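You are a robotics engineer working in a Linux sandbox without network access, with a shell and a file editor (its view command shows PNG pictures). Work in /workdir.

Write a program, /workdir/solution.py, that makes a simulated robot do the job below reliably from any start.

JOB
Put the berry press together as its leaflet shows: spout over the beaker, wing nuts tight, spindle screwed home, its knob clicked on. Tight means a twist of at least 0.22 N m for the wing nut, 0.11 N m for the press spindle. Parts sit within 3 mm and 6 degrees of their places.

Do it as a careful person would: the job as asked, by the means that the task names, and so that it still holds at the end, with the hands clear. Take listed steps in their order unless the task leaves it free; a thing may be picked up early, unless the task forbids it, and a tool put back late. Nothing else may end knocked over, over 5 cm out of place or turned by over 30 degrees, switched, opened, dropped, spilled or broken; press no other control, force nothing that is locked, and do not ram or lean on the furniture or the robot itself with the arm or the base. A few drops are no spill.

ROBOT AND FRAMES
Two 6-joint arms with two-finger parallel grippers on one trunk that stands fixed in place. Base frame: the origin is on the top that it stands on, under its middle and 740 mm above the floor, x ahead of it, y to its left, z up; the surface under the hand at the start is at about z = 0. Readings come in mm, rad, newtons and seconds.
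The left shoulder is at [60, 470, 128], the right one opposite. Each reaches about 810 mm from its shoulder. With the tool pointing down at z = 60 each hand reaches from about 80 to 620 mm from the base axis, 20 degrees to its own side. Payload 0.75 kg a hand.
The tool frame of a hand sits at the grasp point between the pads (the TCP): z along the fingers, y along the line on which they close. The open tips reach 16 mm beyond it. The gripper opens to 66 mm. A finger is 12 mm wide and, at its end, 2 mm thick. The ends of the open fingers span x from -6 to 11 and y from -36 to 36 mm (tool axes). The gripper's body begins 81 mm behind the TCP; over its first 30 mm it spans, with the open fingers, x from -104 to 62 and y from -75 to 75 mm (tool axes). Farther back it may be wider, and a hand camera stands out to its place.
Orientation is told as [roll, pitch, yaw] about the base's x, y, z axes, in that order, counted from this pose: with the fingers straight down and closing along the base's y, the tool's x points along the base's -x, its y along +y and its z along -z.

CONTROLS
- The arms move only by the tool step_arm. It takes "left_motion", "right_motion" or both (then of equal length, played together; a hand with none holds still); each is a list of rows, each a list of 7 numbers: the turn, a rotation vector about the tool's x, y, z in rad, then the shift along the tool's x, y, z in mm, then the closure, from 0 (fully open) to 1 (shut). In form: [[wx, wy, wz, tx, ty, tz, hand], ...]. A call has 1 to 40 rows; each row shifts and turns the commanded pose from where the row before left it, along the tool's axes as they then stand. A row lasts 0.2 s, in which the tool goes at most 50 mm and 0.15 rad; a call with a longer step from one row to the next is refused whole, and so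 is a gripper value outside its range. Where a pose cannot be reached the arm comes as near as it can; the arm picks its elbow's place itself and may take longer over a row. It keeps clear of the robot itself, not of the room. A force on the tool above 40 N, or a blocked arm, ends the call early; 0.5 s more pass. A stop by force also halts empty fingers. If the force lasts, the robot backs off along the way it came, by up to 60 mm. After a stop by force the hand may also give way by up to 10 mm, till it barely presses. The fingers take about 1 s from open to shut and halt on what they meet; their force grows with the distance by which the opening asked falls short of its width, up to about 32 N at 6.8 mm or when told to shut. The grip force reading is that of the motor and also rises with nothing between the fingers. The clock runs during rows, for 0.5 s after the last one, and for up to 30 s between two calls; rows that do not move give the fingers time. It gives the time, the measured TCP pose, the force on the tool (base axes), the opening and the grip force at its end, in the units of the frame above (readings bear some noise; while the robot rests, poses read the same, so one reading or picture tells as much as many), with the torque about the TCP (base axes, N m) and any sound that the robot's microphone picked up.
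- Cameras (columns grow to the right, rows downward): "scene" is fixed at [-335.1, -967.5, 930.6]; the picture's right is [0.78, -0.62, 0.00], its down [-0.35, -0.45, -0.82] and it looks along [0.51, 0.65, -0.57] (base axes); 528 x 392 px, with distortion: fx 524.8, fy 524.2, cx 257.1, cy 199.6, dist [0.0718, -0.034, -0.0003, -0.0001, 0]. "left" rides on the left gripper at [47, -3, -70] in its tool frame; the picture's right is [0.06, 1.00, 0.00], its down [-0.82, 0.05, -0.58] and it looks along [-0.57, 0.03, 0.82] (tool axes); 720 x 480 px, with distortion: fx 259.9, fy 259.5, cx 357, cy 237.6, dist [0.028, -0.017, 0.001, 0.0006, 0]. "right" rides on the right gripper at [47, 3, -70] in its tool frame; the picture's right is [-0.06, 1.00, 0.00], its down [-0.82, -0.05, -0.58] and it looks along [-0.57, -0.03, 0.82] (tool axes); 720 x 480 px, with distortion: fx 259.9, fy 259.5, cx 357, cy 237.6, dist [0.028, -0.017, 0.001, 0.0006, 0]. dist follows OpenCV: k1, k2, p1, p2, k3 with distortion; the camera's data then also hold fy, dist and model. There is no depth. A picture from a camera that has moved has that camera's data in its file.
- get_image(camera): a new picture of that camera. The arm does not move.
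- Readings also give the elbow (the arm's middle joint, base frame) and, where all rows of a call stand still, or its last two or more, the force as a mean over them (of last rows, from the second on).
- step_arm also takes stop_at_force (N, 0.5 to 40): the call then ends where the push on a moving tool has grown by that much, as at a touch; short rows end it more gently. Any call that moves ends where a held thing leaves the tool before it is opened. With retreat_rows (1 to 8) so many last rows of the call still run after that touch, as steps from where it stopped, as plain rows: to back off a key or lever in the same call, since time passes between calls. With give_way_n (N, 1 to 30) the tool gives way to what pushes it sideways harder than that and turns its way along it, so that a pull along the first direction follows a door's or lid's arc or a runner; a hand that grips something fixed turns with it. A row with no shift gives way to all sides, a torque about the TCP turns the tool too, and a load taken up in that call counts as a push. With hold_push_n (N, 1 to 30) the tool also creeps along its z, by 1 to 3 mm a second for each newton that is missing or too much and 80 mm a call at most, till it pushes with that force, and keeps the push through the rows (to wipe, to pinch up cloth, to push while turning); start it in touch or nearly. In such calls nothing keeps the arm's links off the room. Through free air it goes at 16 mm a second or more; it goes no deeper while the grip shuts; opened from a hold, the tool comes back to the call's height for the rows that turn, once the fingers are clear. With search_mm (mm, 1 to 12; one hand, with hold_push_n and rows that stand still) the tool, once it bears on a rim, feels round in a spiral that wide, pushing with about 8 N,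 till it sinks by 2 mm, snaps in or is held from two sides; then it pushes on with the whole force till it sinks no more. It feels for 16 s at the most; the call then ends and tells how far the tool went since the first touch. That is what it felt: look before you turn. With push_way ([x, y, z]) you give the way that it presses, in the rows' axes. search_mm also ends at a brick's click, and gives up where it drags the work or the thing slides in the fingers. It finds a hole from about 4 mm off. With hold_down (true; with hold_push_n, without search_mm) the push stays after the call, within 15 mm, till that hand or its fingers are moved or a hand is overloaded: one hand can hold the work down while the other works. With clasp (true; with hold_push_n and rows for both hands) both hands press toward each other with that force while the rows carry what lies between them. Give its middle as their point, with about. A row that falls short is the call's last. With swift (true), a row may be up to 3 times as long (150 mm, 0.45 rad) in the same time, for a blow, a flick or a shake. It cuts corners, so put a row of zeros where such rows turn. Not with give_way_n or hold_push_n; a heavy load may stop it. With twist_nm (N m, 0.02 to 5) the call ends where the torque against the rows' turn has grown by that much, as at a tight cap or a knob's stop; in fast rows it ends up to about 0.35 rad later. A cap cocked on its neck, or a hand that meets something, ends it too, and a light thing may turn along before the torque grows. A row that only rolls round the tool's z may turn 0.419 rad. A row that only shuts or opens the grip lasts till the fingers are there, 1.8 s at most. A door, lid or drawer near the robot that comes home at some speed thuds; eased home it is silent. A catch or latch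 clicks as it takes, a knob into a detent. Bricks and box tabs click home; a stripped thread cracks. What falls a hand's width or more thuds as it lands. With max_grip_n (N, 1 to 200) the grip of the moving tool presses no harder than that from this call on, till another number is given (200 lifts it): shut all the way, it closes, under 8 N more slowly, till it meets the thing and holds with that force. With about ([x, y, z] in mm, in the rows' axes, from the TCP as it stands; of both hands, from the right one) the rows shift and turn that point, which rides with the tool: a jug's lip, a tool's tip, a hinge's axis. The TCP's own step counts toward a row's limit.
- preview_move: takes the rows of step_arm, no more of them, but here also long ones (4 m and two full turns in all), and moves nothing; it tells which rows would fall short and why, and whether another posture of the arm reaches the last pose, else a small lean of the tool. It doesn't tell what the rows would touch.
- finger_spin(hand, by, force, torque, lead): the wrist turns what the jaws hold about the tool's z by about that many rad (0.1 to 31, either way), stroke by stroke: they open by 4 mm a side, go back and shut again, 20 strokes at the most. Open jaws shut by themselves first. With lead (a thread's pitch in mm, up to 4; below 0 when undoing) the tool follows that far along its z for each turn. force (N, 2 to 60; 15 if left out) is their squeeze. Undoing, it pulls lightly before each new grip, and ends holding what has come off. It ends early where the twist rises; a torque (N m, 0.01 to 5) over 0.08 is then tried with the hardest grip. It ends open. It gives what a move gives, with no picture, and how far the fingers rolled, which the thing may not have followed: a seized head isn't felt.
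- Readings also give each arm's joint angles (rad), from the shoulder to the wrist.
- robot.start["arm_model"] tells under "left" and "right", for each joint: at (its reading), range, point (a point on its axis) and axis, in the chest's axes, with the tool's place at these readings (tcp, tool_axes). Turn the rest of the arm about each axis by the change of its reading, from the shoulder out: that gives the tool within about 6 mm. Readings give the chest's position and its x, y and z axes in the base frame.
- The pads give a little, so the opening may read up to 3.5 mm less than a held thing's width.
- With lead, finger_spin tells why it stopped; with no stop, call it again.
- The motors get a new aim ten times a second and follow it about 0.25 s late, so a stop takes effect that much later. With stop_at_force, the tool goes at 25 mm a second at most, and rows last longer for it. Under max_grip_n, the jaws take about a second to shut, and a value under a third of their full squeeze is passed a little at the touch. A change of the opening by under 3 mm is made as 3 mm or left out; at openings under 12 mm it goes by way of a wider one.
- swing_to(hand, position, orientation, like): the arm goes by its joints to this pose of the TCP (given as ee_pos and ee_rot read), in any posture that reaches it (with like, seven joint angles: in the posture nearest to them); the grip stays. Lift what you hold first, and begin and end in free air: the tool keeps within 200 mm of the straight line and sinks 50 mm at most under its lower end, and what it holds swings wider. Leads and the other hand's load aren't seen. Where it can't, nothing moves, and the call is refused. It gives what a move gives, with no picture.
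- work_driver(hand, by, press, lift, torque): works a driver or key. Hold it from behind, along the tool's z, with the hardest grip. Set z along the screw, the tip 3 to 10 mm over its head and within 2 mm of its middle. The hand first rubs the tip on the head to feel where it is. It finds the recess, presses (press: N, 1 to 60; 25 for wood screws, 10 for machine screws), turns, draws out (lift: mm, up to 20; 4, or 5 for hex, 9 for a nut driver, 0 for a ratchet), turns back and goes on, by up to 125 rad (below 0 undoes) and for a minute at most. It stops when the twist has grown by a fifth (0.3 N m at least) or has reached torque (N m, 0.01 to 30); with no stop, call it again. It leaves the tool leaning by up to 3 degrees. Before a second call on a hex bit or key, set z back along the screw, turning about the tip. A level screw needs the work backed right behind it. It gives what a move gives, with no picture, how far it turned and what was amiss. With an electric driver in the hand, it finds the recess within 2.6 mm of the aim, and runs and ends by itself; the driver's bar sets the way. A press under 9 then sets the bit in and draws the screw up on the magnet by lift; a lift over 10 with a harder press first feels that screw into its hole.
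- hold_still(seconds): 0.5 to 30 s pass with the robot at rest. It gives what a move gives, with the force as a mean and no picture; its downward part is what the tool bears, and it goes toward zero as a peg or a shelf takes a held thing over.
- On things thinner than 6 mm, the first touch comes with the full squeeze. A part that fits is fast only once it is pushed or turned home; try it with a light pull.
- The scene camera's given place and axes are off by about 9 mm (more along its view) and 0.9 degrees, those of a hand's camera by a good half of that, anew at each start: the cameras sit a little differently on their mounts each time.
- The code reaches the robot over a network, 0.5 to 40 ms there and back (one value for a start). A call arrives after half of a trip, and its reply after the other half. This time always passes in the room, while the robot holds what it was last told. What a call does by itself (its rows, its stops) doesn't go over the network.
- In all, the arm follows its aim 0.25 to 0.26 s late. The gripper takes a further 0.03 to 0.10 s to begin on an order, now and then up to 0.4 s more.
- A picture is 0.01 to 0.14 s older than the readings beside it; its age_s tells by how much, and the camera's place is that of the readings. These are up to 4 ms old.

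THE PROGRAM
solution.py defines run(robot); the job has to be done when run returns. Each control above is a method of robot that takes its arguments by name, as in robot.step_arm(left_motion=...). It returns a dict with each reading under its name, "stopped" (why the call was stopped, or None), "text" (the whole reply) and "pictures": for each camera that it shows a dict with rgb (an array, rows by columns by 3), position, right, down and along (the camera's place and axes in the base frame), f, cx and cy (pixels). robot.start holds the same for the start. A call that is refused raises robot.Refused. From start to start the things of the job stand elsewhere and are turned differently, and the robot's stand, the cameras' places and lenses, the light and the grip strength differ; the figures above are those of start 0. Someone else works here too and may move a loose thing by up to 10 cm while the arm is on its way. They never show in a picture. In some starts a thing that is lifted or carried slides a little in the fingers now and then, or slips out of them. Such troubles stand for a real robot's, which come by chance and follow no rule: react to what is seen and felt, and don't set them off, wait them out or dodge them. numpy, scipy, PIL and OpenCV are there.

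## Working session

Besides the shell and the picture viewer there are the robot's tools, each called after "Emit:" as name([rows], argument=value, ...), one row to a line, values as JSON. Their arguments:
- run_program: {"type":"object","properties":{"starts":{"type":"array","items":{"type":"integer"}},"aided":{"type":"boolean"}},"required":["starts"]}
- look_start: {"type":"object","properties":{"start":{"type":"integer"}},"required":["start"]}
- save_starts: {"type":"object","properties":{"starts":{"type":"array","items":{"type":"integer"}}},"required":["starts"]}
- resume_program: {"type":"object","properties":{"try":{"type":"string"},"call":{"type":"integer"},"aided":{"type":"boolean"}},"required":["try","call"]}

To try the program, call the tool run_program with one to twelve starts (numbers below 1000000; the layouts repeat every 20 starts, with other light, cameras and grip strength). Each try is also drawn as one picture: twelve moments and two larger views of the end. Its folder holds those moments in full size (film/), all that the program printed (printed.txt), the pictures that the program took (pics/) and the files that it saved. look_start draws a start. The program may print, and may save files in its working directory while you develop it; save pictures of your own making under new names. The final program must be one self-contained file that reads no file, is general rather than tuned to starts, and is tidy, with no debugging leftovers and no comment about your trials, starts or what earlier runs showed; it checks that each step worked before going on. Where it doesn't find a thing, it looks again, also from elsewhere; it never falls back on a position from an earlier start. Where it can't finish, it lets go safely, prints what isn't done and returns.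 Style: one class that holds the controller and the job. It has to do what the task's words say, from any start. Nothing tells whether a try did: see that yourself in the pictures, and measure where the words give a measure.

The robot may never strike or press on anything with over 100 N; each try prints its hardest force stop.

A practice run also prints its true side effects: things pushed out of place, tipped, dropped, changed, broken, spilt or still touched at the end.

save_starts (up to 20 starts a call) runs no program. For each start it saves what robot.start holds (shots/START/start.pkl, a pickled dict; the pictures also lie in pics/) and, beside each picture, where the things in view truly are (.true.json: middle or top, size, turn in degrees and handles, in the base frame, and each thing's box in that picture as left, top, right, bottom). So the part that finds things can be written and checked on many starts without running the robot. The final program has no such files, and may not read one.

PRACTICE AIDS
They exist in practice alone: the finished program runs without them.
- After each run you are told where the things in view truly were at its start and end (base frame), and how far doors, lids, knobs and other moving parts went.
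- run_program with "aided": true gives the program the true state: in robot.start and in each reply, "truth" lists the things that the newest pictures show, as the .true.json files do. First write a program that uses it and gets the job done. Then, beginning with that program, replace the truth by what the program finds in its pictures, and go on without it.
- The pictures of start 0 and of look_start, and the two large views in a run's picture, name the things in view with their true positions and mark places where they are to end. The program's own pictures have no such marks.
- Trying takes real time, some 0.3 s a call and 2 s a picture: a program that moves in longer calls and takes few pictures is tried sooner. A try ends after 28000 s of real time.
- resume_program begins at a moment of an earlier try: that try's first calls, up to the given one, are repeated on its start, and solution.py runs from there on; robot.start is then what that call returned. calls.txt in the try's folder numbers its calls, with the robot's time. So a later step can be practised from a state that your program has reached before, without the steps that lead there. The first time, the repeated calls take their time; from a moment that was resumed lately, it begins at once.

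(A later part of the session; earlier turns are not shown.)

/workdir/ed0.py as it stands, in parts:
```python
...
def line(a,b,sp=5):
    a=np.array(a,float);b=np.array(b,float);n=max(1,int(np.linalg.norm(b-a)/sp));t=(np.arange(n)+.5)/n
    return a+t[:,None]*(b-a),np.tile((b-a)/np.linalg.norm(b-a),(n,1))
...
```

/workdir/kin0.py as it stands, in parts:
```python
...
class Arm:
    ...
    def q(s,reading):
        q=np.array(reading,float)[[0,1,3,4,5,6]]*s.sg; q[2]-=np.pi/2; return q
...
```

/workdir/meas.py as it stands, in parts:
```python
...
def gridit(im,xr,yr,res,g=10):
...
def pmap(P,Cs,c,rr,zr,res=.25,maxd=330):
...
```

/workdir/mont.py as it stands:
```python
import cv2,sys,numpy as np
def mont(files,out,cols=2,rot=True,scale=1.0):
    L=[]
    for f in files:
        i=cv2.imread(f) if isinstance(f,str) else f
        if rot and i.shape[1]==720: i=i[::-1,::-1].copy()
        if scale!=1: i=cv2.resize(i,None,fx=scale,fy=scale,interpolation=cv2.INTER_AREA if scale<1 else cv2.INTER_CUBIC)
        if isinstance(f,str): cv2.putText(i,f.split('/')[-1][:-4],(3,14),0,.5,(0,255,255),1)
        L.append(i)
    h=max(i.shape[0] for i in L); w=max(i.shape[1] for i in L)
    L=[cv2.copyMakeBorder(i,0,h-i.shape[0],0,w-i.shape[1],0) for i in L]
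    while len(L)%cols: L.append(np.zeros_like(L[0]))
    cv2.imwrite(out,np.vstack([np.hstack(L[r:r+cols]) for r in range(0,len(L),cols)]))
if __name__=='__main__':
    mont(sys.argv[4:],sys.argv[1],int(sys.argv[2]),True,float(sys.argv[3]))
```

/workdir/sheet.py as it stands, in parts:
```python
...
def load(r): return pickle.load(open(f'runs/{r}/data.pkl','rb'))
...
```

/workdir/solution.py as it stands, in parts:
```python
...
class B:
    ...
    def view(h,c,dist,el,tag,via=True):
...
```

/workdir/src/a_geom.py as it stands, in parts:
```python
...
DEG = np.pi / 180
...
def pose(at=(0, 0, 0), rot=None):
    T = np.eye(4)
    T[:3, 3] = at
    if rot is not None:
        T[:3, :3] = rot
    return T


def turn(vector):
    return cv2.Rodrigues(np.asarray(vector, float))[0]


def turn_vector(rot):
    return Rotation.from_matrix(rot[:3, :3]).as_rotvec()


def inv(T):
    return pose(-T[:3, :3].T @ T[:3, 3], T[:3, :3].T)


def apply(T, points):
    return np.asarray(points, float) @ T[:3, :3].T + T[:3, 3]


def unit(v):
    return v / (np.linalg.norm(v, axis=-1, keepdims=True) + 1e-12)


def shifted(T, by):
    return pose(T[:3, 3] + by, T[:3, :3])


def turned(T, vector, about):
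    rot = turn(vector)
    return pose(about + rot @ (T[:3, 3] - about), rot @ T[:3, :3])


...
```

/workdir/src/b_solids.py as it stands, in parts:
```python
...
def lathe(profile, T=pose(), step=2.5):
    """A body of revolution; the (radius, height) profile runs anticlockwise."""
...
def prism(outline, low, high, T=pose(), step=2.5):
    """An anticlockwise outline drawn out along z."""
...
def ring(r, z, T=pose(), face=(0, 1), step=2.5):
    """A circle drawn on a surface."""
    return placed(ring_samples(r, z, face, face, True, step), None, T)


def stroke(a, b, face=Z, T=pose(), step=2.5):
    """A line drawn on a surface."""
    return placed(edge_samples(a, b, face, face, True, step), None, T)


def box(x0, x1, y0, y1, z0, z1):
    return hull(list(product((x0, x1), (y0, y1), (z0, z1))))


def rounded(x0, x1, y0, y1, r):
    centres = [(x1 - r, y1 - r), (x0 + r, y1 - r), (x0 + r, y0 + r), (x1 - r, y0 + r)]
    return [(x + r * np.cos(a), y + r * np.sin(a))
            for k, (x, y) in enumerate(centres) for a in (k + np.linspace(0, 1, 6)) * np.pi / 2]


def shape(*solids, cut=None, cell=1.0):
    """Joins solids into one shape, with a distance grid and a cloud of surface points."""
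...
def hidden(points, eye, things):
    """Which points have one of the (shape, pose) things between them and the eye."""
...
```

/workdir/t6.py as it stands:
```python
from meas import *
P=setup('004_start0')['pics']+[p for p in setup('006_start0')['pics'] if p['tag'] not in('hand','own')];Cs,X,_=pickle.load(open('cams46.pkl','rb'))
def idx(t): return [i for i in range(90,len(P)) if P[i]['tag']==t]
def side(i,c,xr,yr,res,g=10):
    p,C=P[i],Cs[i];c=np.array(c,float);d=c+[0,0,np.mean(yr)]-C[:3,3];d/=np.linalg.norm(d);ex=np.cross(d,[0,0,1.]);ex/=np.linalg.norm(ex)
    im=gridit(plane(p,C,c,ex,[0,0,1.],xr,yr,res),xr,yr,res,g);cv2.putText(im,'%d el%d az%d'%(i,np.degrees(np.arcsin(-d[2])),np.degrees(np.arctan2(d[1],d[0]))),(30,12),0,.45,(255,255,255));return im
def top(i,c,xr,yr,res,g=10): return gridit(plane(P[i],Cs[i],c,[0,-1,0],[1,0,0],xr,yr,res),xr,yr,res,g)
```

```bash
cd /workdir
cat > src/d_arm.py <<'E'

# ---------------------------------------------------------------- arm kinematics
# Joint angles turn right-handed about z, y, y, x, y, x; at zero the upper arm stands upright and
# the forearm and the tool point ahead.

UPPER_ARM, FOREARM, HAND_LENGTH = np.array([59.55, 0, 300]), 300.0, 199.9
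TOOL_AXES = np.array([[0, 0, 1.0], [0, 1, 0], [-1, 0, 0]])
DOWN = np.diag([-1.0, 1, -1])
JOINT_LOW = np.array([-3.0, -1.76, -1.47, -2.98, 0.25, -2.98])
JOINT_HIGH = np.array([3.0, 1.16, 1.45, 2.98, 2.13, 2.98])


def chain(shoulder, q):
    """The tool's pose, and the direction of and a point on each joint's axis."""
    r1 = turn(q[0] * Z)
    r2 = r1 @ turn(q[1] * Y)
    r3 = r2 @ turn(q[2] * Y)
    r4 = r3 @ turn(q[3] * X)
    r6 = r4 @ turn(q[4] * Y) @ turn(q[5] * X)
    elbow = shoulder + r2 @ UPPER_ARM
    wrist = elbow + FOREARM * r3[:, 0]
    return (pose(wrist + HAND_LENGTH * r6[:, 0], r6 @ TOOL_AXES),
            np.array([Z, r1[:, 1], r1[:, 1], r3[:, 0], r4[:, 1], r6[:, 0]]),
            np.array([shoulder, shoulder, elbow, wrist, wrist, wrist]))


def joints_for(shoulder, T):
    """Joint angles for a tool pose, and the reach to spare (below 0: too far)."""
    wrist = T[:3, 3] - HAND_LENGTH * T[:3, 2] - shoulder
    upper, bend = np.linalg.norm(UPPER_ARM), np.arctan2(UPPER_ARM[0], UPPER_ARM[2])
    spare = upper + FOREARM - np.linalg.norm(wrist)
    d = np.clip(upper + FOREARM - spare, 50, upper + FOREARM - 1e-3)
    q1 = np.arctan2(wrist[1], wrist[0])
    q2 = (np.arctan2(np.hypot(*wrist[:2]), wrist[2]) - bend
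          - np.arccos((upper ** 2 + d ** 2 - FOREARM ** 2) / (2 * upper * d)))
    q3 = np.pi / 2 + bend - np.arccos((upper ** 2 + FOREARM ** 2 - d ** 2) / (2 * upper * FOREARM))
    m = (turn(q1 * Z) @ turn((q2 + q3) * Y)).T @ T[:3, :3] @ TOOL_AXES.T
    return np.array([q1, q2, q3, np.arctan2(m[1, 0], -m[2, 0]), np.arccos(np.clip(m[0, 0], -1, 1)),
                     np.arctan2(m[0, 1], m[0, 2])]), spare


def twists(axes, points):
    """Columns of (turn, shift at the origin) for turns about the given axes."""
    return np.vstack([axes.T, np.cross(points, axes).T])


def free_twists(axes, point):
    """Columns for three turns about a point and three shifts, all along the given axes."""
    return np.c_[twists(axes, np.tile(point, (3, 1))), np.vstack([np.zeros((3, 3)), axes.T])]

E
cat > src/e_vision.py <<'E'

# ---------------------------------------------------------------- pictures

def project(view, points, camera=None):
    """Pixels and depths of base-frame points, and which of them lie in the picture."""
    p = apply(inv(view.camera if camera is None else camera), points)
    seen = (p[:, 2] > 5) & (abs(p[:, 0]) < 1.7 * p[:, 2]) & (abs(p[:, 1]) < 1.2 * p[:, 2])
    depth = np.where(seen, p[:, 2], 1e6)
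    x, y = p[:, 0] / depth, p[:, 1] / depth
    k1, k2, p1, p2, k3 = view.dist
    r2 = x * x + y * y
    radial = 1 + r2 * (k1 + r2 * (k2 + r2 * k3))
    pixels = np.c_[x * radial + 2 * p1 * x * y + p2 * (r2 + 2 * x * x),
                   y * radial + p1 * (r2 + 2 * y * y) + 2 * p2 * x * y] * np.diag(view.K)[:2] + view.K[:2, 2]
    return pixels, depth, seen & (pixels > 2).all(1) & (pixels < np.array(view.rgb.shape[1::-1]) - 3).all(1)


def rays(view, pixels):
    """Unit rays in the camera's frame."""
    flat = cv2.undistortPoints(np.asarray(pixels, float).reshape(-1, 1, 2), view.K, view.dist).reshape(-1, 2)
    return unit(np.c_[flat, np.ones(len(flat))])


def contrast_image(rgb):
    """Brightness and two colour differences; colour counts for more, since shadows have none."""
    r, g, b = np.moveaxis(rgb.astype(np.float32), 2, 0)
    return cv2.GaussianBlur(np.dstack([(r + g + b) / 3, 1.3 * (r - g), (r + g) / 2 - b]), (0, 0), 0.6)


def outline(view, body, T, others=(), spacing=3.0):
    """The edge samples of a shape that a view should show."""
    s, eye = body.samples, view.camera[:3, 3]
    to_eye = unit(apply(inv(T), eye) - s[:, :3])
    f1, f2 = (s[:, 6:9] * to_eye).sum(1), (s[:, 9:12] * to_eye).sum(1)
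    rim = f1 * f2 < 0
    index = np.flatnonzero(rim | ((s[:, 13] > 0) & (np.minimum(f1, f2) > 0.05)))
    points = apply(T, s[index, :3])
    pixels, depth, seen = project(view, points)
    along = project(view, points + 0.05 * s[index, 3:6] @ T[:3, :3].T)[0] - pixels
    length = 20 * np.linalg.norm(along, axis=1) * s[index, 12]
    stride = np.maximum(1, spacing // np.maximum(length, 0.5)).astype(int)
    seen &= index % stride == 0
    seen[seen] = ~hidden(points[seen], eye, [(body, T), *others])
    return Record(index=index[seen], local=s[index[seen], :3], pixels=pixels[seen], rim=rim[index[seen]],
                  normals=unit(along[seen]) @ [[0, 1], [-1, 0]],
                  weight=np.minimum(length * stride / 4, 1.5)[seen])


def find_edges(view, edges, reach, keep=4):
    """Adds the strongest colour steps across each sample: their offsets (px) and strengths (0 to 1)."""
    n = len(edges.pixels)
    edges.offsets, edges.strength = np.zeros((n, keep)), np.zeros((n, keep))
    if not n:
        return edges
    s = np.arange(-reach - 1, reach + 1.01, 0.5)
    across = edges.pixels[:, None] + s[:, None] * edges.normals[:, None]
    side = (edges.normals @ [[0, 1], [-1, 0]])[:, None]
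    colours = sum(cv2.remap(view.contrast, (across + k * side).astype(np.float32), None, cv2.INTER_CUBIC,
                            borderMode=cv2.BORDER_REPLICATE) for k in (-1.5, 0, 1.5)) / 3
    step = np.linalg.norm(colours[:, 2:] - colours[:, :-2], axis=2)
    before, here, after = step[:, :-2], step[:, 1:-1], step[:, 2:]
    strength = np.where((here >= before) & (here > after), np.maximum(here - 2, 0) / (here + 4), 0)
    offsets = s[2:-2] + 0.25 * (before - after) / np.minimum(before - 2 * here + after, -1e-6)
    best = np.argsort(-strength * np.exp(-0.5 * (s[2:-2] / reach) ** 2), axis=1)[:, :keep]
    edges.offsets, edges.strength = np.take_along_axis(offsets, best, 1), np.take_along_axis(strength, best, 1)
    return edges


def edge_equations(view, edges, T, sigma):
    """Normal equations for a twist of the shape against the camera, and how well its edges agree."""
    points = apply(T, edges.local)
    pixels, depth, _ = project(view, points)
    errors = edges.offsets - ((pixels - edges.pixels) * edges.normals).sum(1)[:, None]
    likely = edges.strength ** 2 * np.exp(-0.5 * (errors / sigma) ** 2)
    total = likely.sum(1)
    error = (likely * errors).sum(1) / (total + 1e-9)
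    weight = edges.weight * total / (total + 0.12) / (0.7 + 0.25 * sigma ** 2)
    p = apply(inv(view.camera), points)
    slope = np.c_[edges.normals, -(edges.normals * p[:, :2]).sum(1) / depth] * (view.K[0, 0] / depth)[:, None]
    slope = slope @ view.camera[:3, :3].T
    J = np.c_[np.cross(points, slope), slope]
    agreement = (edges.strength * np.exp(-0.5 * (errors / 0.9) ** 2)).max(1, initial=0)
    return J.T @ (weight[:, None] * J), J.T @ (weight * error), agreement

E
cat > shapes_fit.py <<'E'
# parametric shapes for measuring
PAR=dict(
board=dict(a=350,b=150,h=9,e=6),
stand=dict(y0=-133,y1=67,w=105,hb=10,rc=18,px=86,rp=8,hs=162,rs=4,ht=199,ry=-97,ri=23.5,ro=28.5,rh=18,pr=67,p0=52,p1=57,l0=60,l1=66,lw=4,lh=11,lm=4,lt=3,a1=54,a2=108,a3=160,c0=30,c1=20,c2=20),
beaker=dict(rb=22,rt=24.7,ri=22,h=41,f=3,rf=20),
pan=dict(r=58,ri=55,h=21,f=4,so=13,si=10,sl=88,rp=3.7,hp=21),
disc=dict(r=38,h=4,rh=11,H=24,ri=4.3,g1=17,g2=20,g3=24,g4=27,g5=31,g6=34),
basket=dict(ro=45,ri=40,h=70,w=5.2,rr=46,z1=8,z2=18,z3=52,z4=62),
plate=dict(r=37.5,h=8,rs=11,hs=60,rc=9,H=62),
bar=dict(a=103,b=15,h=18,rc=10,px=86,rh=5,rb=13,H=22,ri=6.3),
nut=dict(r=8,ri=4.2,h=11,t=1.5,x1=7.5,z1=4,x2=12,z2=5.5,x3=20,z3=14,x4=18.5,z4=22,x5=13,z5=21,x6=7,z6=12),
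spindle=dict(rp=4.8,zp=19,rt=6,z0=56,z1=74,rc=14.7,rs=4.8,H=90),
knob=dict(r0=26,r1=28,z1=3,z2=17,r3=24,H=23),
block=dict(a=27.5,h=30,r=6),
)
from lib import *
def solids(n,P):
    p=Record(**P)
    if n=='board':
        c=[(p.a-p.e,p.b-p.e),(p.e-p.a,p.b-p.e),(p.e-p.a,p.e-p.b),(p.a-p.e,p.e-p.b)]
        return [prism([(p.a,p.b),(-p.a,p.b),(-p.a,-p.b),(p.a,-p.b)],0,p.h,step=8)]+[stroke([*a,p.h],[*b,p.h],step=8) for a,b in zip(c,c[1:]+c[:1])],None,3
    if n=='stand':
        L=[prism(rounded(-p.w,p.w,p.y0,p.y1,p.rc),0,p.hb,step=4),lathe([(p.ri,p.hb),(p.ro,p.hb),(p.ro,p.rh),(p.ri,p.rh)],pose([0,p.ry,0])),
           lathe([(0,p.hb),(p.c0,p.hb),(p.c1,p.c2),(p.c1,p.p0),(p.pr,p.p0),(p.pr,p.p1),(0,p.p1)],step=4)]
        L+=[lathe([(0,p.hb),(p.rp,p.hb),(p.rp,p.hs),(p.rs,p.hs),(p.rs,p.ht-2),(p.rs-2,p.ht),(0,p.ht)],pose([s*p.px,0,0]),4) for s in(-1,1)]
        L+=[prism([(p.l0,p.p1),(p.l1,p.p1),(p.l1,p.p1+p.lh),(p.l1-p.lt,p.p1+p.lh),(p.l0,p.p1+p.lm)],-p.lw,p.lw,pose(rot=turn((90+a)*DEG*Z)@turn(X*np.pi/2))) for a in(0,p.a1,-p.a1,p.a2,-p.a2,p.a3,-p.a3)]
        return L,None,2
    if n=='beaker': return [lathe([(0,0),(p.rb,0),(p.rt,p.h),(p.ri,p.h),(p.rf,p.f),(0,p.f)])],None,1
    if n=='pan':
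        return [lathe([(0,0),(p.r,0),(p.r,p.h),(p.ri,p.h),(p.ri,p.f),(0,p.f)]),lathe([(0,p.f),(p.rp,p.f),(p.rp,p.hp-2),(p.rp-2,p.hp),(0,p.hp)]),
                prism([(-p.so,0),(p.so,0),(p.so,p.h),(p.si,p.h),(p.si,p.f),(-p.si,p.f),(-p.si,p.h),(-p.so,p.h)],54,p.sl,pose(rot=turn(X*np.pi/2)))],box(-p.si+.1,p.si-.1,-70,-40,p.f+.1,30),1
    if n=='disc': return [lathe([(p.ri,0),(p.r,0),(p.r,p.h),(p.rh,p.h),(p.rh,p.H),(p.ri,p.H)])]+[ring(r,p.h) for r in(p.g1,p.g2,p.g3,p.g4,p.g5,p.g6)],None,1
    if n=='basket': return [lathe([(p.ri,0),(p.ro,0),(p.ro,p.z1),(p.rr,p.z1),(p.rr,p.z2),(p.ro,p.z2),(p.ro,p.z3),(p.rr,p.z3),(p.rr,p.z4),(p.ro,p.z4),(p.ro,p.h),(p.ri,p.h)])],None,1
    if n=='plate': return [lathe([(0,0),(p.r,0),(p.r,p.h),(p.rs,p.h),(p.rs,p.hs),(p.rc,p.hs),(p.rc,p.H),(0,p.H)])],None,1
    if n=='bar': return [prism(rounded(-p.a,p.a,-p.b,p.b,p.rc),0,p.h),lathe([(0,p.h),(p.rb,p.h),(p.rb,p.H),(0,p.H)]),ring(p.ri,p.H)]+[ring(p.rh,p.h,pose([s*p.px,0,0])) for s in(-1,1)],None,1
    if n=='nut': return [lathe([(p.ri,0),(p.r,0),(p.r,p.h),(p.ri,p.h)],step=1.5)]+[prism([(p.x1,p.z1),(p.x2,p.z2),(p.x3,p.z3),(p.x4,p.z4),(p.x5,p.z5),(p.x6,p.z6)],-p.t,p.t,pose(rot=turn(a*Z)@turn(X*np.pi/2)),1.5) for a in(0,np.pi)],None,.5
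    if n=='spindle': return [lathe([(0,0),(p.rp-1,0),(p.rp,1),(p.rp,p.zp),(p.rt,p.zp+2.5),(p.rt,p.z0),(p.rc,p.z0),(p.rc,p.z1),(p.rs,p.z1),(p.rs,p.H-1.5),(p.rs-1.5,p.H),(0,p.H)],step=2)],None,.7
    if n=='knob': return [lathe([(0,0),(p.r0,0),(p.r1,p.z1),(p.r1,p.z2),(p.r3,p.H),(0,p.H)])],None,1
    if n=='block': return [prism([(p.a,p.a),(-p.a,p.a),(-p.a,-p.a),(p.a,-p.a)],0,p.h),ring(p.r,p.h)],None,1
E
cat > mklib.sh <<'E'
cat src/a_geom.py src/b_solids.py src/c_shapes.py src/d_arm.py src/e_vision.py 2>/dev/null > lib.py
E
touch src/c_shapes.py; sh mklib.sh
cat > fitgeo.py <<'E'
import t6,pickle,sys
from shapes_fit import *
from mont import mont
np.set_printoptions(precision=2,suppress=True,linewidth=170)
V=[Record(rgb=p['rgb'],contrast=contrast_image(p['rgb']),K=np.array([[p['f'],0,p['cx']],[0,p['fy'],p['cy']],[0,0,1]]),dist=p['dist'],camera=C,c0=C,mask=p['mask'],tag=p['tag'],p=p) for p,C in zip(t6.P,t6.Cs)]
for p in t6.P: del p['F']
def up(x,y,yaw=-90,z=9): return pose([x+1.5,y,z],turn(yaw*DEG*Z))
PO=dict(board=up(347,-73,z=0),stand=up(375,-73),beaker=up(240,273),pan=up(422,122),disc=up(256,135),basket=up(422,-258),plate=up(479,-420),bar=up(325,-308),knob=up(232,-306),block=up(441,239))
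R=turn(126*DEG*Z)@turn(X*np.pi/2);PO['nut']=pose(np.array([206.5,-89,17])-11*R[:,2],R)
R=turn(7*DEG*Z)@turn(-X*80*DEG);PO['spindle']=pose(np.array([350.5,249,21])-45*R[:,2],R)
import os
if os.path.exists('geo.pkl') and 'fresh' not in sys.argv:
    P2,PO,cams=pickle.load(open('geo.pkl','rb'))
    for n in PAR:
        if n not in sys.argv: PAR[n].update({k:v for k,v in P2[n].items() if k in PAR[n]})
    for v,c in zip(V,cams): v.camera=c
P0={n:dict(p) for n,p in PAR.items()}
def build(n):
    L,cut,cell=solids(n,PAR[n]);b=shape(*L,cut=cut,cell=cell);allS=np.vstack([s.samples for s in L])
    key={tuple(r):i for i,r in enumerate(allS)};ix=np.array([key[tuple(r)] for r in b.samples]);D=[]
    for k in PAR[n]:
        for e in(1e-5,-1e-5):
            S=np.vstack([s.samples for s in solids(n,{**PAR[n],k:PAR[n][k]+e})[0]])
            if len(S)==len(allS): D.append((S[ix,:3]-allS[ix,:3])/e);break
        else: D.append(np.zeros((len(ix),3)))
    b.D=np.array(D);return b
def out(v,n,B):
    e=outline(v,B[n],PO[n],[(B[m],PO[m]) for m in B if m!=n and m!='board']);ok=~v.mask[e.pixels[:,1].astype(int),e.pixels[:,0].astype(int)]
    return Record(**{k:a[ok] for k,a in vars(e).items()})
def overlay(v,B,names,c,half,size=400):
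    u,d,_=project(v,np.array([c]));s=size/(2*half*260/d[0]);M=np.array([[s,0,size/2-s*u[0,0]],[0,s,size/2-s*u[0,1]]])
    im=cv2.warpAffine(v.rgb[...,::-1],M,(size,size),flags=cv2.INTER_CUBIC)
    for n in names:
        for x in out(v,n,B).pixels@M[:,:2].T+M[:,2]: cv2.circle(im,(int(x[0]*16),int(x[1]*16)),14,(0,255,0),-1,cv2.LINE_AA,4)
    return im
if __name__=='__main__':
  for sig in eval(sys.argv[1]):
    B={n:build(n) for n in PAR};off={};N=6*len(V)
    for n in PAR: off[n]=N;N+=6+len(PAR[n])
    H=np.zeros((N,N));g=np.zeros(N);ag={n:[] for n in PAR};TW=[]
    for i,v in enumerate(V):
        A=v.p['A'];_,ax,pt=A.chain(v.p['q']);Jc=twists(ax,pt);TW.append(Jc)
        w=turn_vector(v.camera@inv(v.c0));dq=np.linalg.solve(Jc,np.r_[w,(v.camera@inv(v.c0))[:3,3]])
        H[6*i:6*i+6,6*i:6*i+6]+=np.eye(6)/.0015**2;g[6*i:6*i+6]-=dq/.0015**2
        for n in PAR:
            d=np.linalg.norm(v.camera[:3,3]-apply(PO[n],B[n].middle))
            if d>330+B[n].radius: continue
            e=out(v,n,B)
            if len(e.pixels)<10: continue
            find_edges(v,e,int(2*sig+2));T=PO[n]
            pts=apply(T,e.local);depth=project(v,pts)[1];likely=e.strength**2*np.exp(-.5*(e.offsets/sig)**2);tot=likely.sum(1);err=(likely*e.offsets).sum(1)/(tot+1e-9)
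            w=e.weight*tot/(tot+.12)*np.minimum(1,(170/depth)**2);p=apply(inv(v.camera),pts)
            sl=(np.c_[e.normals,-(e.normals*p[:,:2]).sum(1)/depth]*(260/depth)[:,None])@v.camera[:3,:3].T;J=np.c_[np.cross(pts,sl),sl]
            Jf=np.c_[-J@Jc,J@free_twists(np.eye(3),T[:3,3]),np.einsum('kni,ni->nk',B[n].D[:,e.index],sl@T[:3,:3])]
            ix=np.r_[6*i:6*i+6,off[n]:off[n]+6+len(PAR[n])];H[np.ix_(ix,ix)]+=Jf.T@(w[:,None]*Jf);g[ix]+=Jf.T@(w*err)
            ag[n].append((e.strength*np.exp(-.5*(e.offsets/.9)**2)).max(1).mean())
    for n in PAR:
        o=off[n];free=n in('nut','spindle');s=np.r_[[.1,.1,.1,5,5,5] if free else [1e-5,1e-5,.01 if n in('board','stand','pan','bar','block') else 1e-5,5,5,1e-3],[.4]*len(PAR[n])]
        if n=='board': s[6:9]=1e-3
        if n=='nut': s[6+list(PAR[n]).index('z4')]=1e-3
        if n=='spindle': s[6+list(PAR[n]).index('H')]=1e-3
        H[o:o+len(s),o:o+len(s)]+=np.diag(1/s**2)
    st=np.linalg.solve(H,g)*1.3
    for i,v in enumerate(V): t=TW[i]@st[6*i:6*i+6];v.camera=pose(t[3:],turn(t[:3]))@v.camera
    for n in PAR:
        o=off[n];PO[n]=shifted(turned(PO[n],st[o:o+3],PO[n][:3,3]),st[o+3:o+6])
        for k,x in zip(PAR[n],st[o+6:]): PAR[n][k]=float(PAR[n][k]+x)
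    print(sig,{n:round(float(np.mean(a)),2) for n,a in ag.items()},flush=True)
  pickle.dump((PAR,PO,[v.camera for v in V]),open('geo.pkl','wb'))
  for n in PAR: print(n,PO[n][:3,3],' '.join(f'{k}={x:.1f}' for k,x in PAR[n].items()))
  B={n:build(n) for n in PAR}
  L=[overlay(V[i],B,[n],apply(PO[n],c),h) for n,i,c,h in[('stand',91,[0,0,50],90),('stand',94,[0,0,50],90),('stand',101,[86,0,180],30),('pan',131,[0,-10,10],80),('disc',135,[0,0,10],45),('beaker',141,[0,0,20],38),('knob',120,[0,0,10],35),('plate',111,[0,0,25],50),('basket',106,[0,0,35],65),('bar',116,[0,0,15],60),('nut',128,[0,0,11],25),('spindle',147,[0,0,45],50)]]
  mont(L,'v/a.png',4,rot=False)
E
time python3 fitgeo.py "[3,3,2,2,2,1.5,1.5,1,1,1]"
```

```text
3 {'board': 0.44, 'stand': 0.27, 'beaker': 0.32, 'pan': 0.32, 'disc': 0.33, 'basket': 0.26, 'plate': 0.23, 'bar': 0.29, 'nut': 0.37, 'spindle': 0.22, 'knob': 0.28, 'block': 0.26}
3 {'board': 0.59, 'stand': 0.33, 'beaker': 0.45, 'pan': 0.45, 'disc': 0.36, 'basket': 0.35, 'plate': 0.25, 'bar': 0.57, 'nut': 0.51, 'spindle': 0.27, 'knob': 0.44, 'block': 0.51}
2 {'board': 0.55, 'stand': 0.39, 'beaker': 0.44, 'pan': 0.46, 'disc': 0.39, 'basket': 0.45, 'plate': 0.3, 'bar': 0.61, 'nut': 0.52, 'spindle': 0.31, 'knob': 0.47, 'block': 0.61}
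2 {'board': 0.58, 'stand': 0.42, 'beaker': 0.48, 'pan': 0.48, 'disc': 0.4, 'basket': 0.5, 'plate': 0.33, 'bar': 0.63, 'nut': 0.54, 'spindle': 0.33, 'knob': 0.49, 'block': 0.67}
2 {'board': 0.57, 'stand': 0.42, 'beaker': 0.49, 'pan': 0.5, 'disc': 0.41, 'basket': 0.54, 'plate': 0.37, 'bar': 0.65, 'nut': 0.55, 'spindle': 0.34, 'knob': 0.49, 'block': 0.67}
1.5 {'board': 0.57, 'stand': 0.44, 'beaker': 0.5, 'pan': 0.51, 'disc': 0.41, 'basket': 0.56, 'plate': 0.42, 'bar': 0.67, 'nut': 0.56, 'spindle': 0.36, 'knob': 0.5, 'block': 0.68}
1.5 {'board': 0.59, 'stand': 0.45, 'beaker': 0.52, 'pan': 0.54, 'disc': 0.41, 'basket': 0.58, 'plate': 0.47, 'bar': 0.68, 'nut': 0.58, 'spindle': 0.38, 'knob': 0.52, 'block': 0.69}
1 {'board': 0.59, 'stand': 0.46, 'beaker': 0.54, 'pan': 0.55, 'disc': 0.42, 'basket': 0.6, 'plate': 0.51, 'bar': 0.68, 'nut': 0.58, 'spindle': 0.4, 'knob': 0.52, 'block': 0.7}
1 {'board': 0.6, 'stand': 0.47, 'beaker': 0.58, 'pan': 0.57, 'disc': 0.42, 'basket': 0.62, 'plate': 0.55, 'bar': 0.69, 'nut': 0.59, 'spindle': 0.41, 'knob': 0.53, 'block': 0.69}
1 {'board': 0.61, 'stand': 0.47, 'beaker': 0.6, 'pan': 0.58, 'disc': 0.42, 'basket': 0.62, 'plate': 0.56, 'bar': 0.69, 'nut': 0.59, 'spindle': 0.42, 'knob': 0.53, 'block': 0.7}
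board [347.25 -72.24  -0.01] a=350.0 b=150.0 h=9.0 e=5.4
stand [372.35 -72.08   9.  ] y0=-130.0 y1=69.6 w=104.1 hb=11.1 rc=19.9 px=85.0 rp=7.5 hs=165.2 rs=3.9 ht=199.0 ry=-96.4 ri=23.4 ro=28.0 rh=18.3 pr=67.2 p0=57.6 p1=57.6 l0=61.1 l1=67.1 lw=4.7 lh=5.0 lm=4.9 lt=3.5 a1=51.7 a2=106.7 a3=158.6 c0=39.8 c1=23.6 c2=19.6
beaker [241.07 274.35   9.  ] rb=22.2 rt=23.6 ri=23.5 h=42.7 f=1.8 rf=19.4
pan [422.72 122.98   9.  ] r=57.9 ri=54.9 h=21.2 f=3.8 so=11.8 si=10.3 sl=88.3 rp=3.6 hp=20.9
disc [256.41 136.09   9.  ] r=37.3 h=3.3 rh=10.9 H=24.5 ri=4.3 g1=16.6 g2=19.8 g3=23.8 g4=26.9 g5=30.8 g6=33.9
basket [ 422.5  -257.34    9.  ] ro=45.2 ri=40.0 h=70.4 w=5.2 rr=45.5 z1=0.5 z2=18.1 z3=51.6 z4=62.3
plate [ 478.34 -420.14    9.  ] r=37.3 h=10.6 rs=11.8 hs=60.4 rc=9.1 H=60.7
bar [ 325.05 -307.61    9.01] a=103.0 b=14.8 h=18.0 rc=10.5 px=85.2 rh=5.0 rb=12.7 H=22.3 ri=6.5
nut [196.22 -94.43  17.45] r=8.0 ri=4.3 h=10.8 t=1.5 x1=7.2 z1=2.4 x2=12.9 z2=4.1 x3=19.7 z3=13.1 x4=17.6 z4=22.0 x5=12.0 z5=20.6 x6=7.1 z6=12.2
spindle [355.38 207.04  11.68] rp=3.7 zp=18.5 rt=5.0 z0=58.3 z1=75.4 rc=14.5 rs=4.9 H=90.0
knob [ 231.61 -305.53    9.  ] r0=26.1 r1=27.8 z1=5.3 z2=15.5 r3=25.8 H=20.8
block [442.76 240.12   9.  ] a=27.4 h=30.3 r=6.6
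real	2m13.350s
user	2m50.654s
sys	0m1.534s
```

View /workdir/v/a.png

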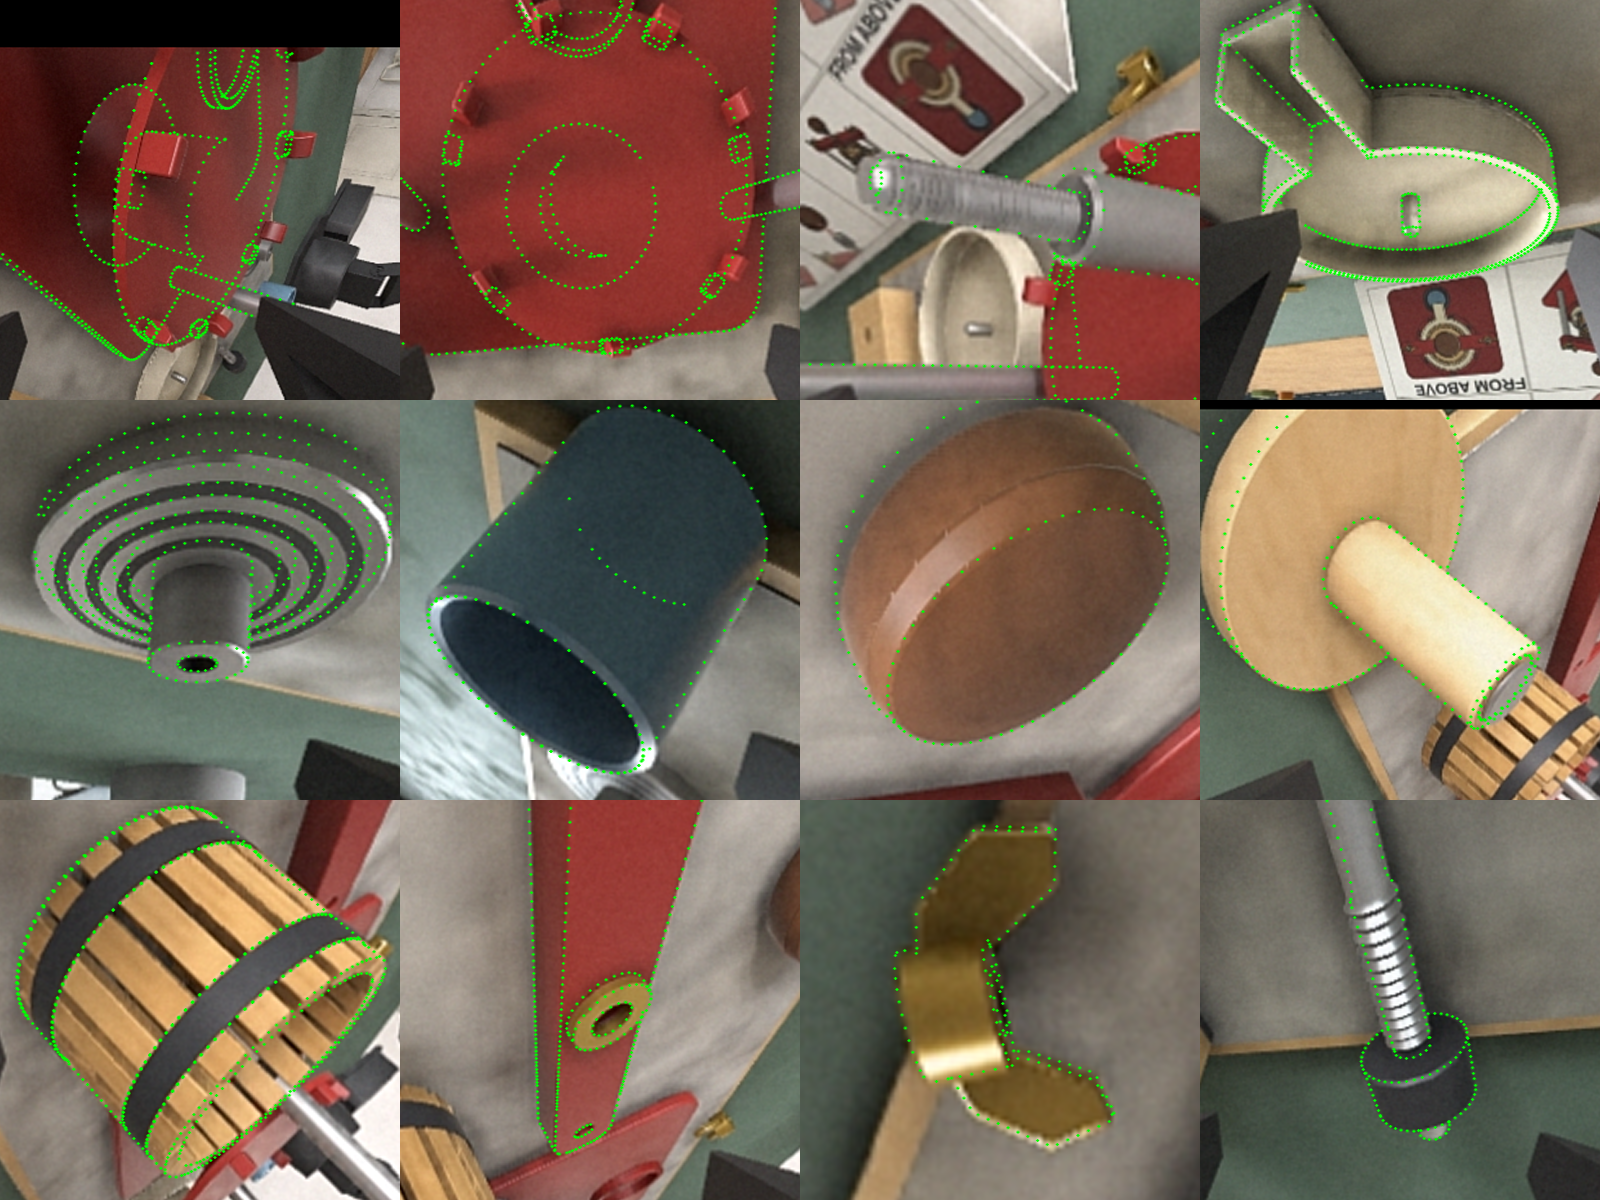

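```bash
cd /workdir; python3 - <<'E'
import pickle
P,PO,c=pickle.load(open('geo.pkl','rb'))
P['stand'].update(p0=57.6,p1=62.6,lh=11,lm=5,lt=3,l0=60,l1=66,a1=60,a2=120,a3=158.6,c0=32,c1=20,c2=20,lw=4)
P['beaker'].update(rt=24.7,ri=22.2,h=41,f=3,rf=20)
P['disc'].update(r=38,h=6.5)
P['basket'].update(z1=8,rr=46)
P['plate'].update(hs=60,H=62,h=10)
P['knob'].update(r3=24,H=23,z2=17,r1=28)
P['spindle'].update(rp=4.6,rt=5.7,z0=57,z1=75)
P['pan'].update(so=13,si=10)
pickle.dump((P,PO,c),open('geo.pkl','wb'))
E
python3 fitgeo.py "[1.5,1.5,1,1,1,.8,.8,.8]" | tail -13
```

```text
0.8 {'board': 0.66, 'stand': 0.57, 'beaker': 0.64, 'pan': 0.63, 'disc': 0.65, 'basket': 0.62, 'plate': 0.6, 'bar': 0.69, 'nut': 0.6, 'spindle': 0.47, 'knob': 0.54, 'block': 0.71}
board [347.31 -72.21  -0.02] a=350.0 b=150.0 h=9.0 e=5.4
stand [372.29 -72.05   9.  ] y0=-129.9 y1=69.4 w=104.0 hb=11.2 rc=19.7 px=85.0 rp=7.5 hs=165.3 rs=3.9 ht=200.2 ry=-96.2 ri=23.4 ro=28.0 rh=18.4 pr=67.0 p0=57.5 p1=62.6 l0=59.7 l1=66.8 lw=4.7 lh=11.9 lm=6.4 lt=3.6 a1=59.9 a2=120.0 a3=158.9 c0=32.7 c1=21.8 c2=19.2
beaker [241.21 274.14   9.  ] rb=22.0 rt=25.0 ri=22.0 h=41.7 f=4.0 rf=19.1
pan [422.69 122.95   9.01] r=57.9 ri=54.9 h=21.2 f=4.1 so=12.1 si=9.9 sl=88.1 rp=3.9 hp=20.5
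disc [256.18 136.07   9.  ] r=37.4 h=7.5 rh=10.9 H=24.2 ri=4.4 g1=15.9 g2=19.0 g3=22.9 g4=26.0 g5=29.9 g6=33.0
basket [ 422.55 -257.31    9.01] ro=45.3 ri=40.0 h=70.5 w=5.2 rr=45.6 z1=7.4 z2=18.2 z3=51.8 z4=62.4
plate [ 478.34 -420.05    9.  ] r=37.2 h=10.8 rs=11.8 hs=60.5 rc=9.0 H=62.3
bar [ 325.12 -307.56    9.01] a=103.0 b=14.8 h=18.0 rc=10.4 px=85.3 rh=5.0 rb=12.7 H=22.3 ri=6.5
nut [196.27 -94.43  17.55] r=8.0 ri=4.3 h=10.9 t=1.5 x1=7.0 z1=2.3 x2=12.9 z2=4.1 x3=19.7 z3=13.1 x4=17.7 z4=22.0 x5=12.0 z5=20.7 x6=7.1 z6=12.2
spindle [355.37 206.5   13.64] rp=4.7 zp=18.8 rt=5.6 z0=58.3 z1=75.3 rc=14.5 rs=4.9 H=90.0
knob [ 231.64 -305.46    9.  ] r0=25.0 r1=27.8 z1=5.3 z2=15.5 r3=25.7 H=20.9
block [442.76 240.08   9.  ] a=27.4 h=30.3 r=6.6
```

View /workdir/v/a.png

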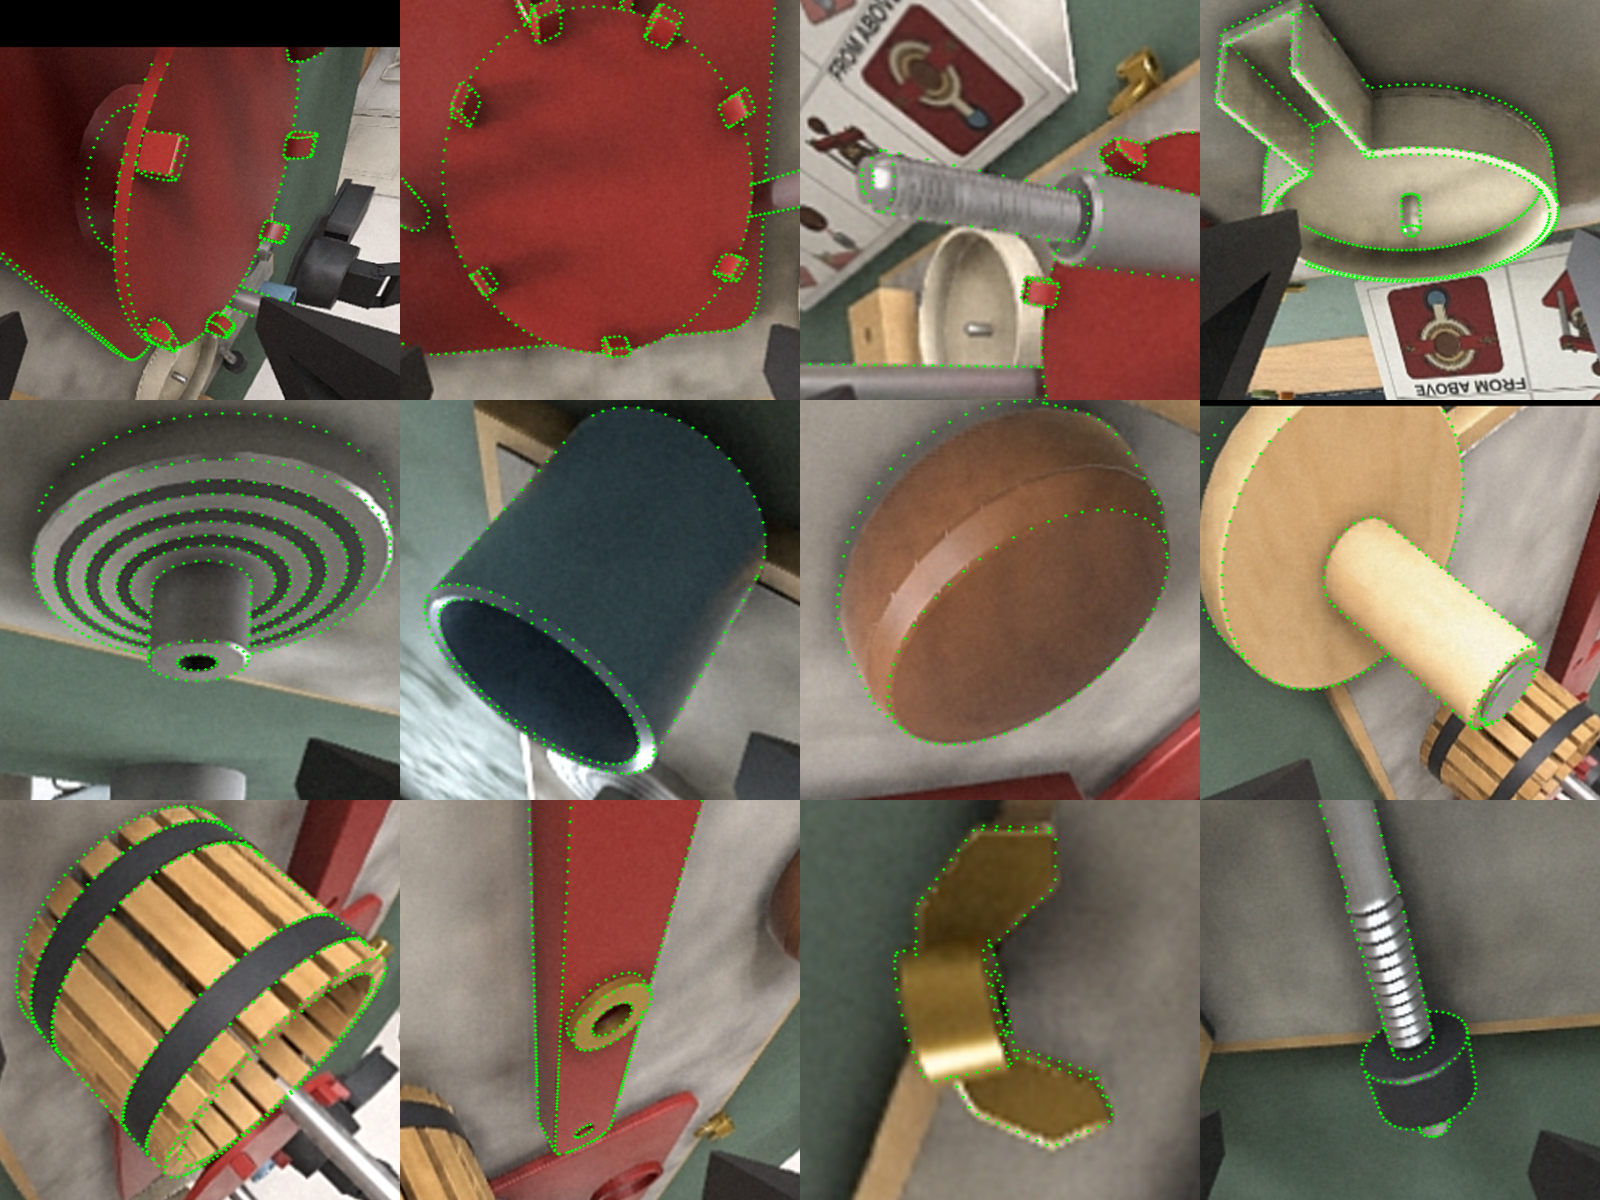

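```bash
cd /workdir
cat > t9.py <<'E'
from t6 import *
import lib
L=[]
for h,x in(('left',X[18:]),('right',X[:18])):
    Q=[p for p in P if p['cam']==h];m=np.percentile([p['rgb'] for p in Q[::2]],65,axis=0).astype(np.uint8);cv2.imwrite(f'v/med_{h}.png',m[...,::-1])
    m=(255*np.clip(m/150,0,1)**.8).astype(np.uint8)[160:480,0:720,::-1]
    m=cv2.resize(m,None,fx=2,fy=2,interpolation=cv2.INTER_CUBIC)
    for u in range(0,720,40): cv2.line(m,(2*u,0),(2*u,12),(0,255,255));cv2.putText(m,str(u),(2*u+2,22),0,.4,(0,255,255))
    for v in range(160,480,40): cv2.line(m,(700,2*(v-160)),(740,2*(v-160)),(0,255,255));cv2.putText(m,str(v),(700,2*(v-160)-2),0,.4,(0,255,255))
    L.append(m)
    if h=='left': break
_,PO,cams=pickle.load(open('geo.pkl','rb'))
k=gridit(pmap(P,cams,PO['knob'][:2,3],(14,32),(6,35),.25,200).repeat(3,0).repeat(3,1),(14,32),(6,35),.25/3,2)
k2=gridit(pmap(P,cams,PO['disc'][:2,3],(24,42),(6,35),.25,200).repeat(3,0).repeat(3,1),(24,42),(6,35),.25/3,2)
im=np.zeros((640+k.shape[0],1440,3),np.uint8);im[:640]=L[0];im[640:,:k.shape[1]]=k;im[640:,300:300+k.shape[1]]=k2
cv2.imwrite('v/a.png',im)
E
python3 t9.py
```

```text
(no output)
```

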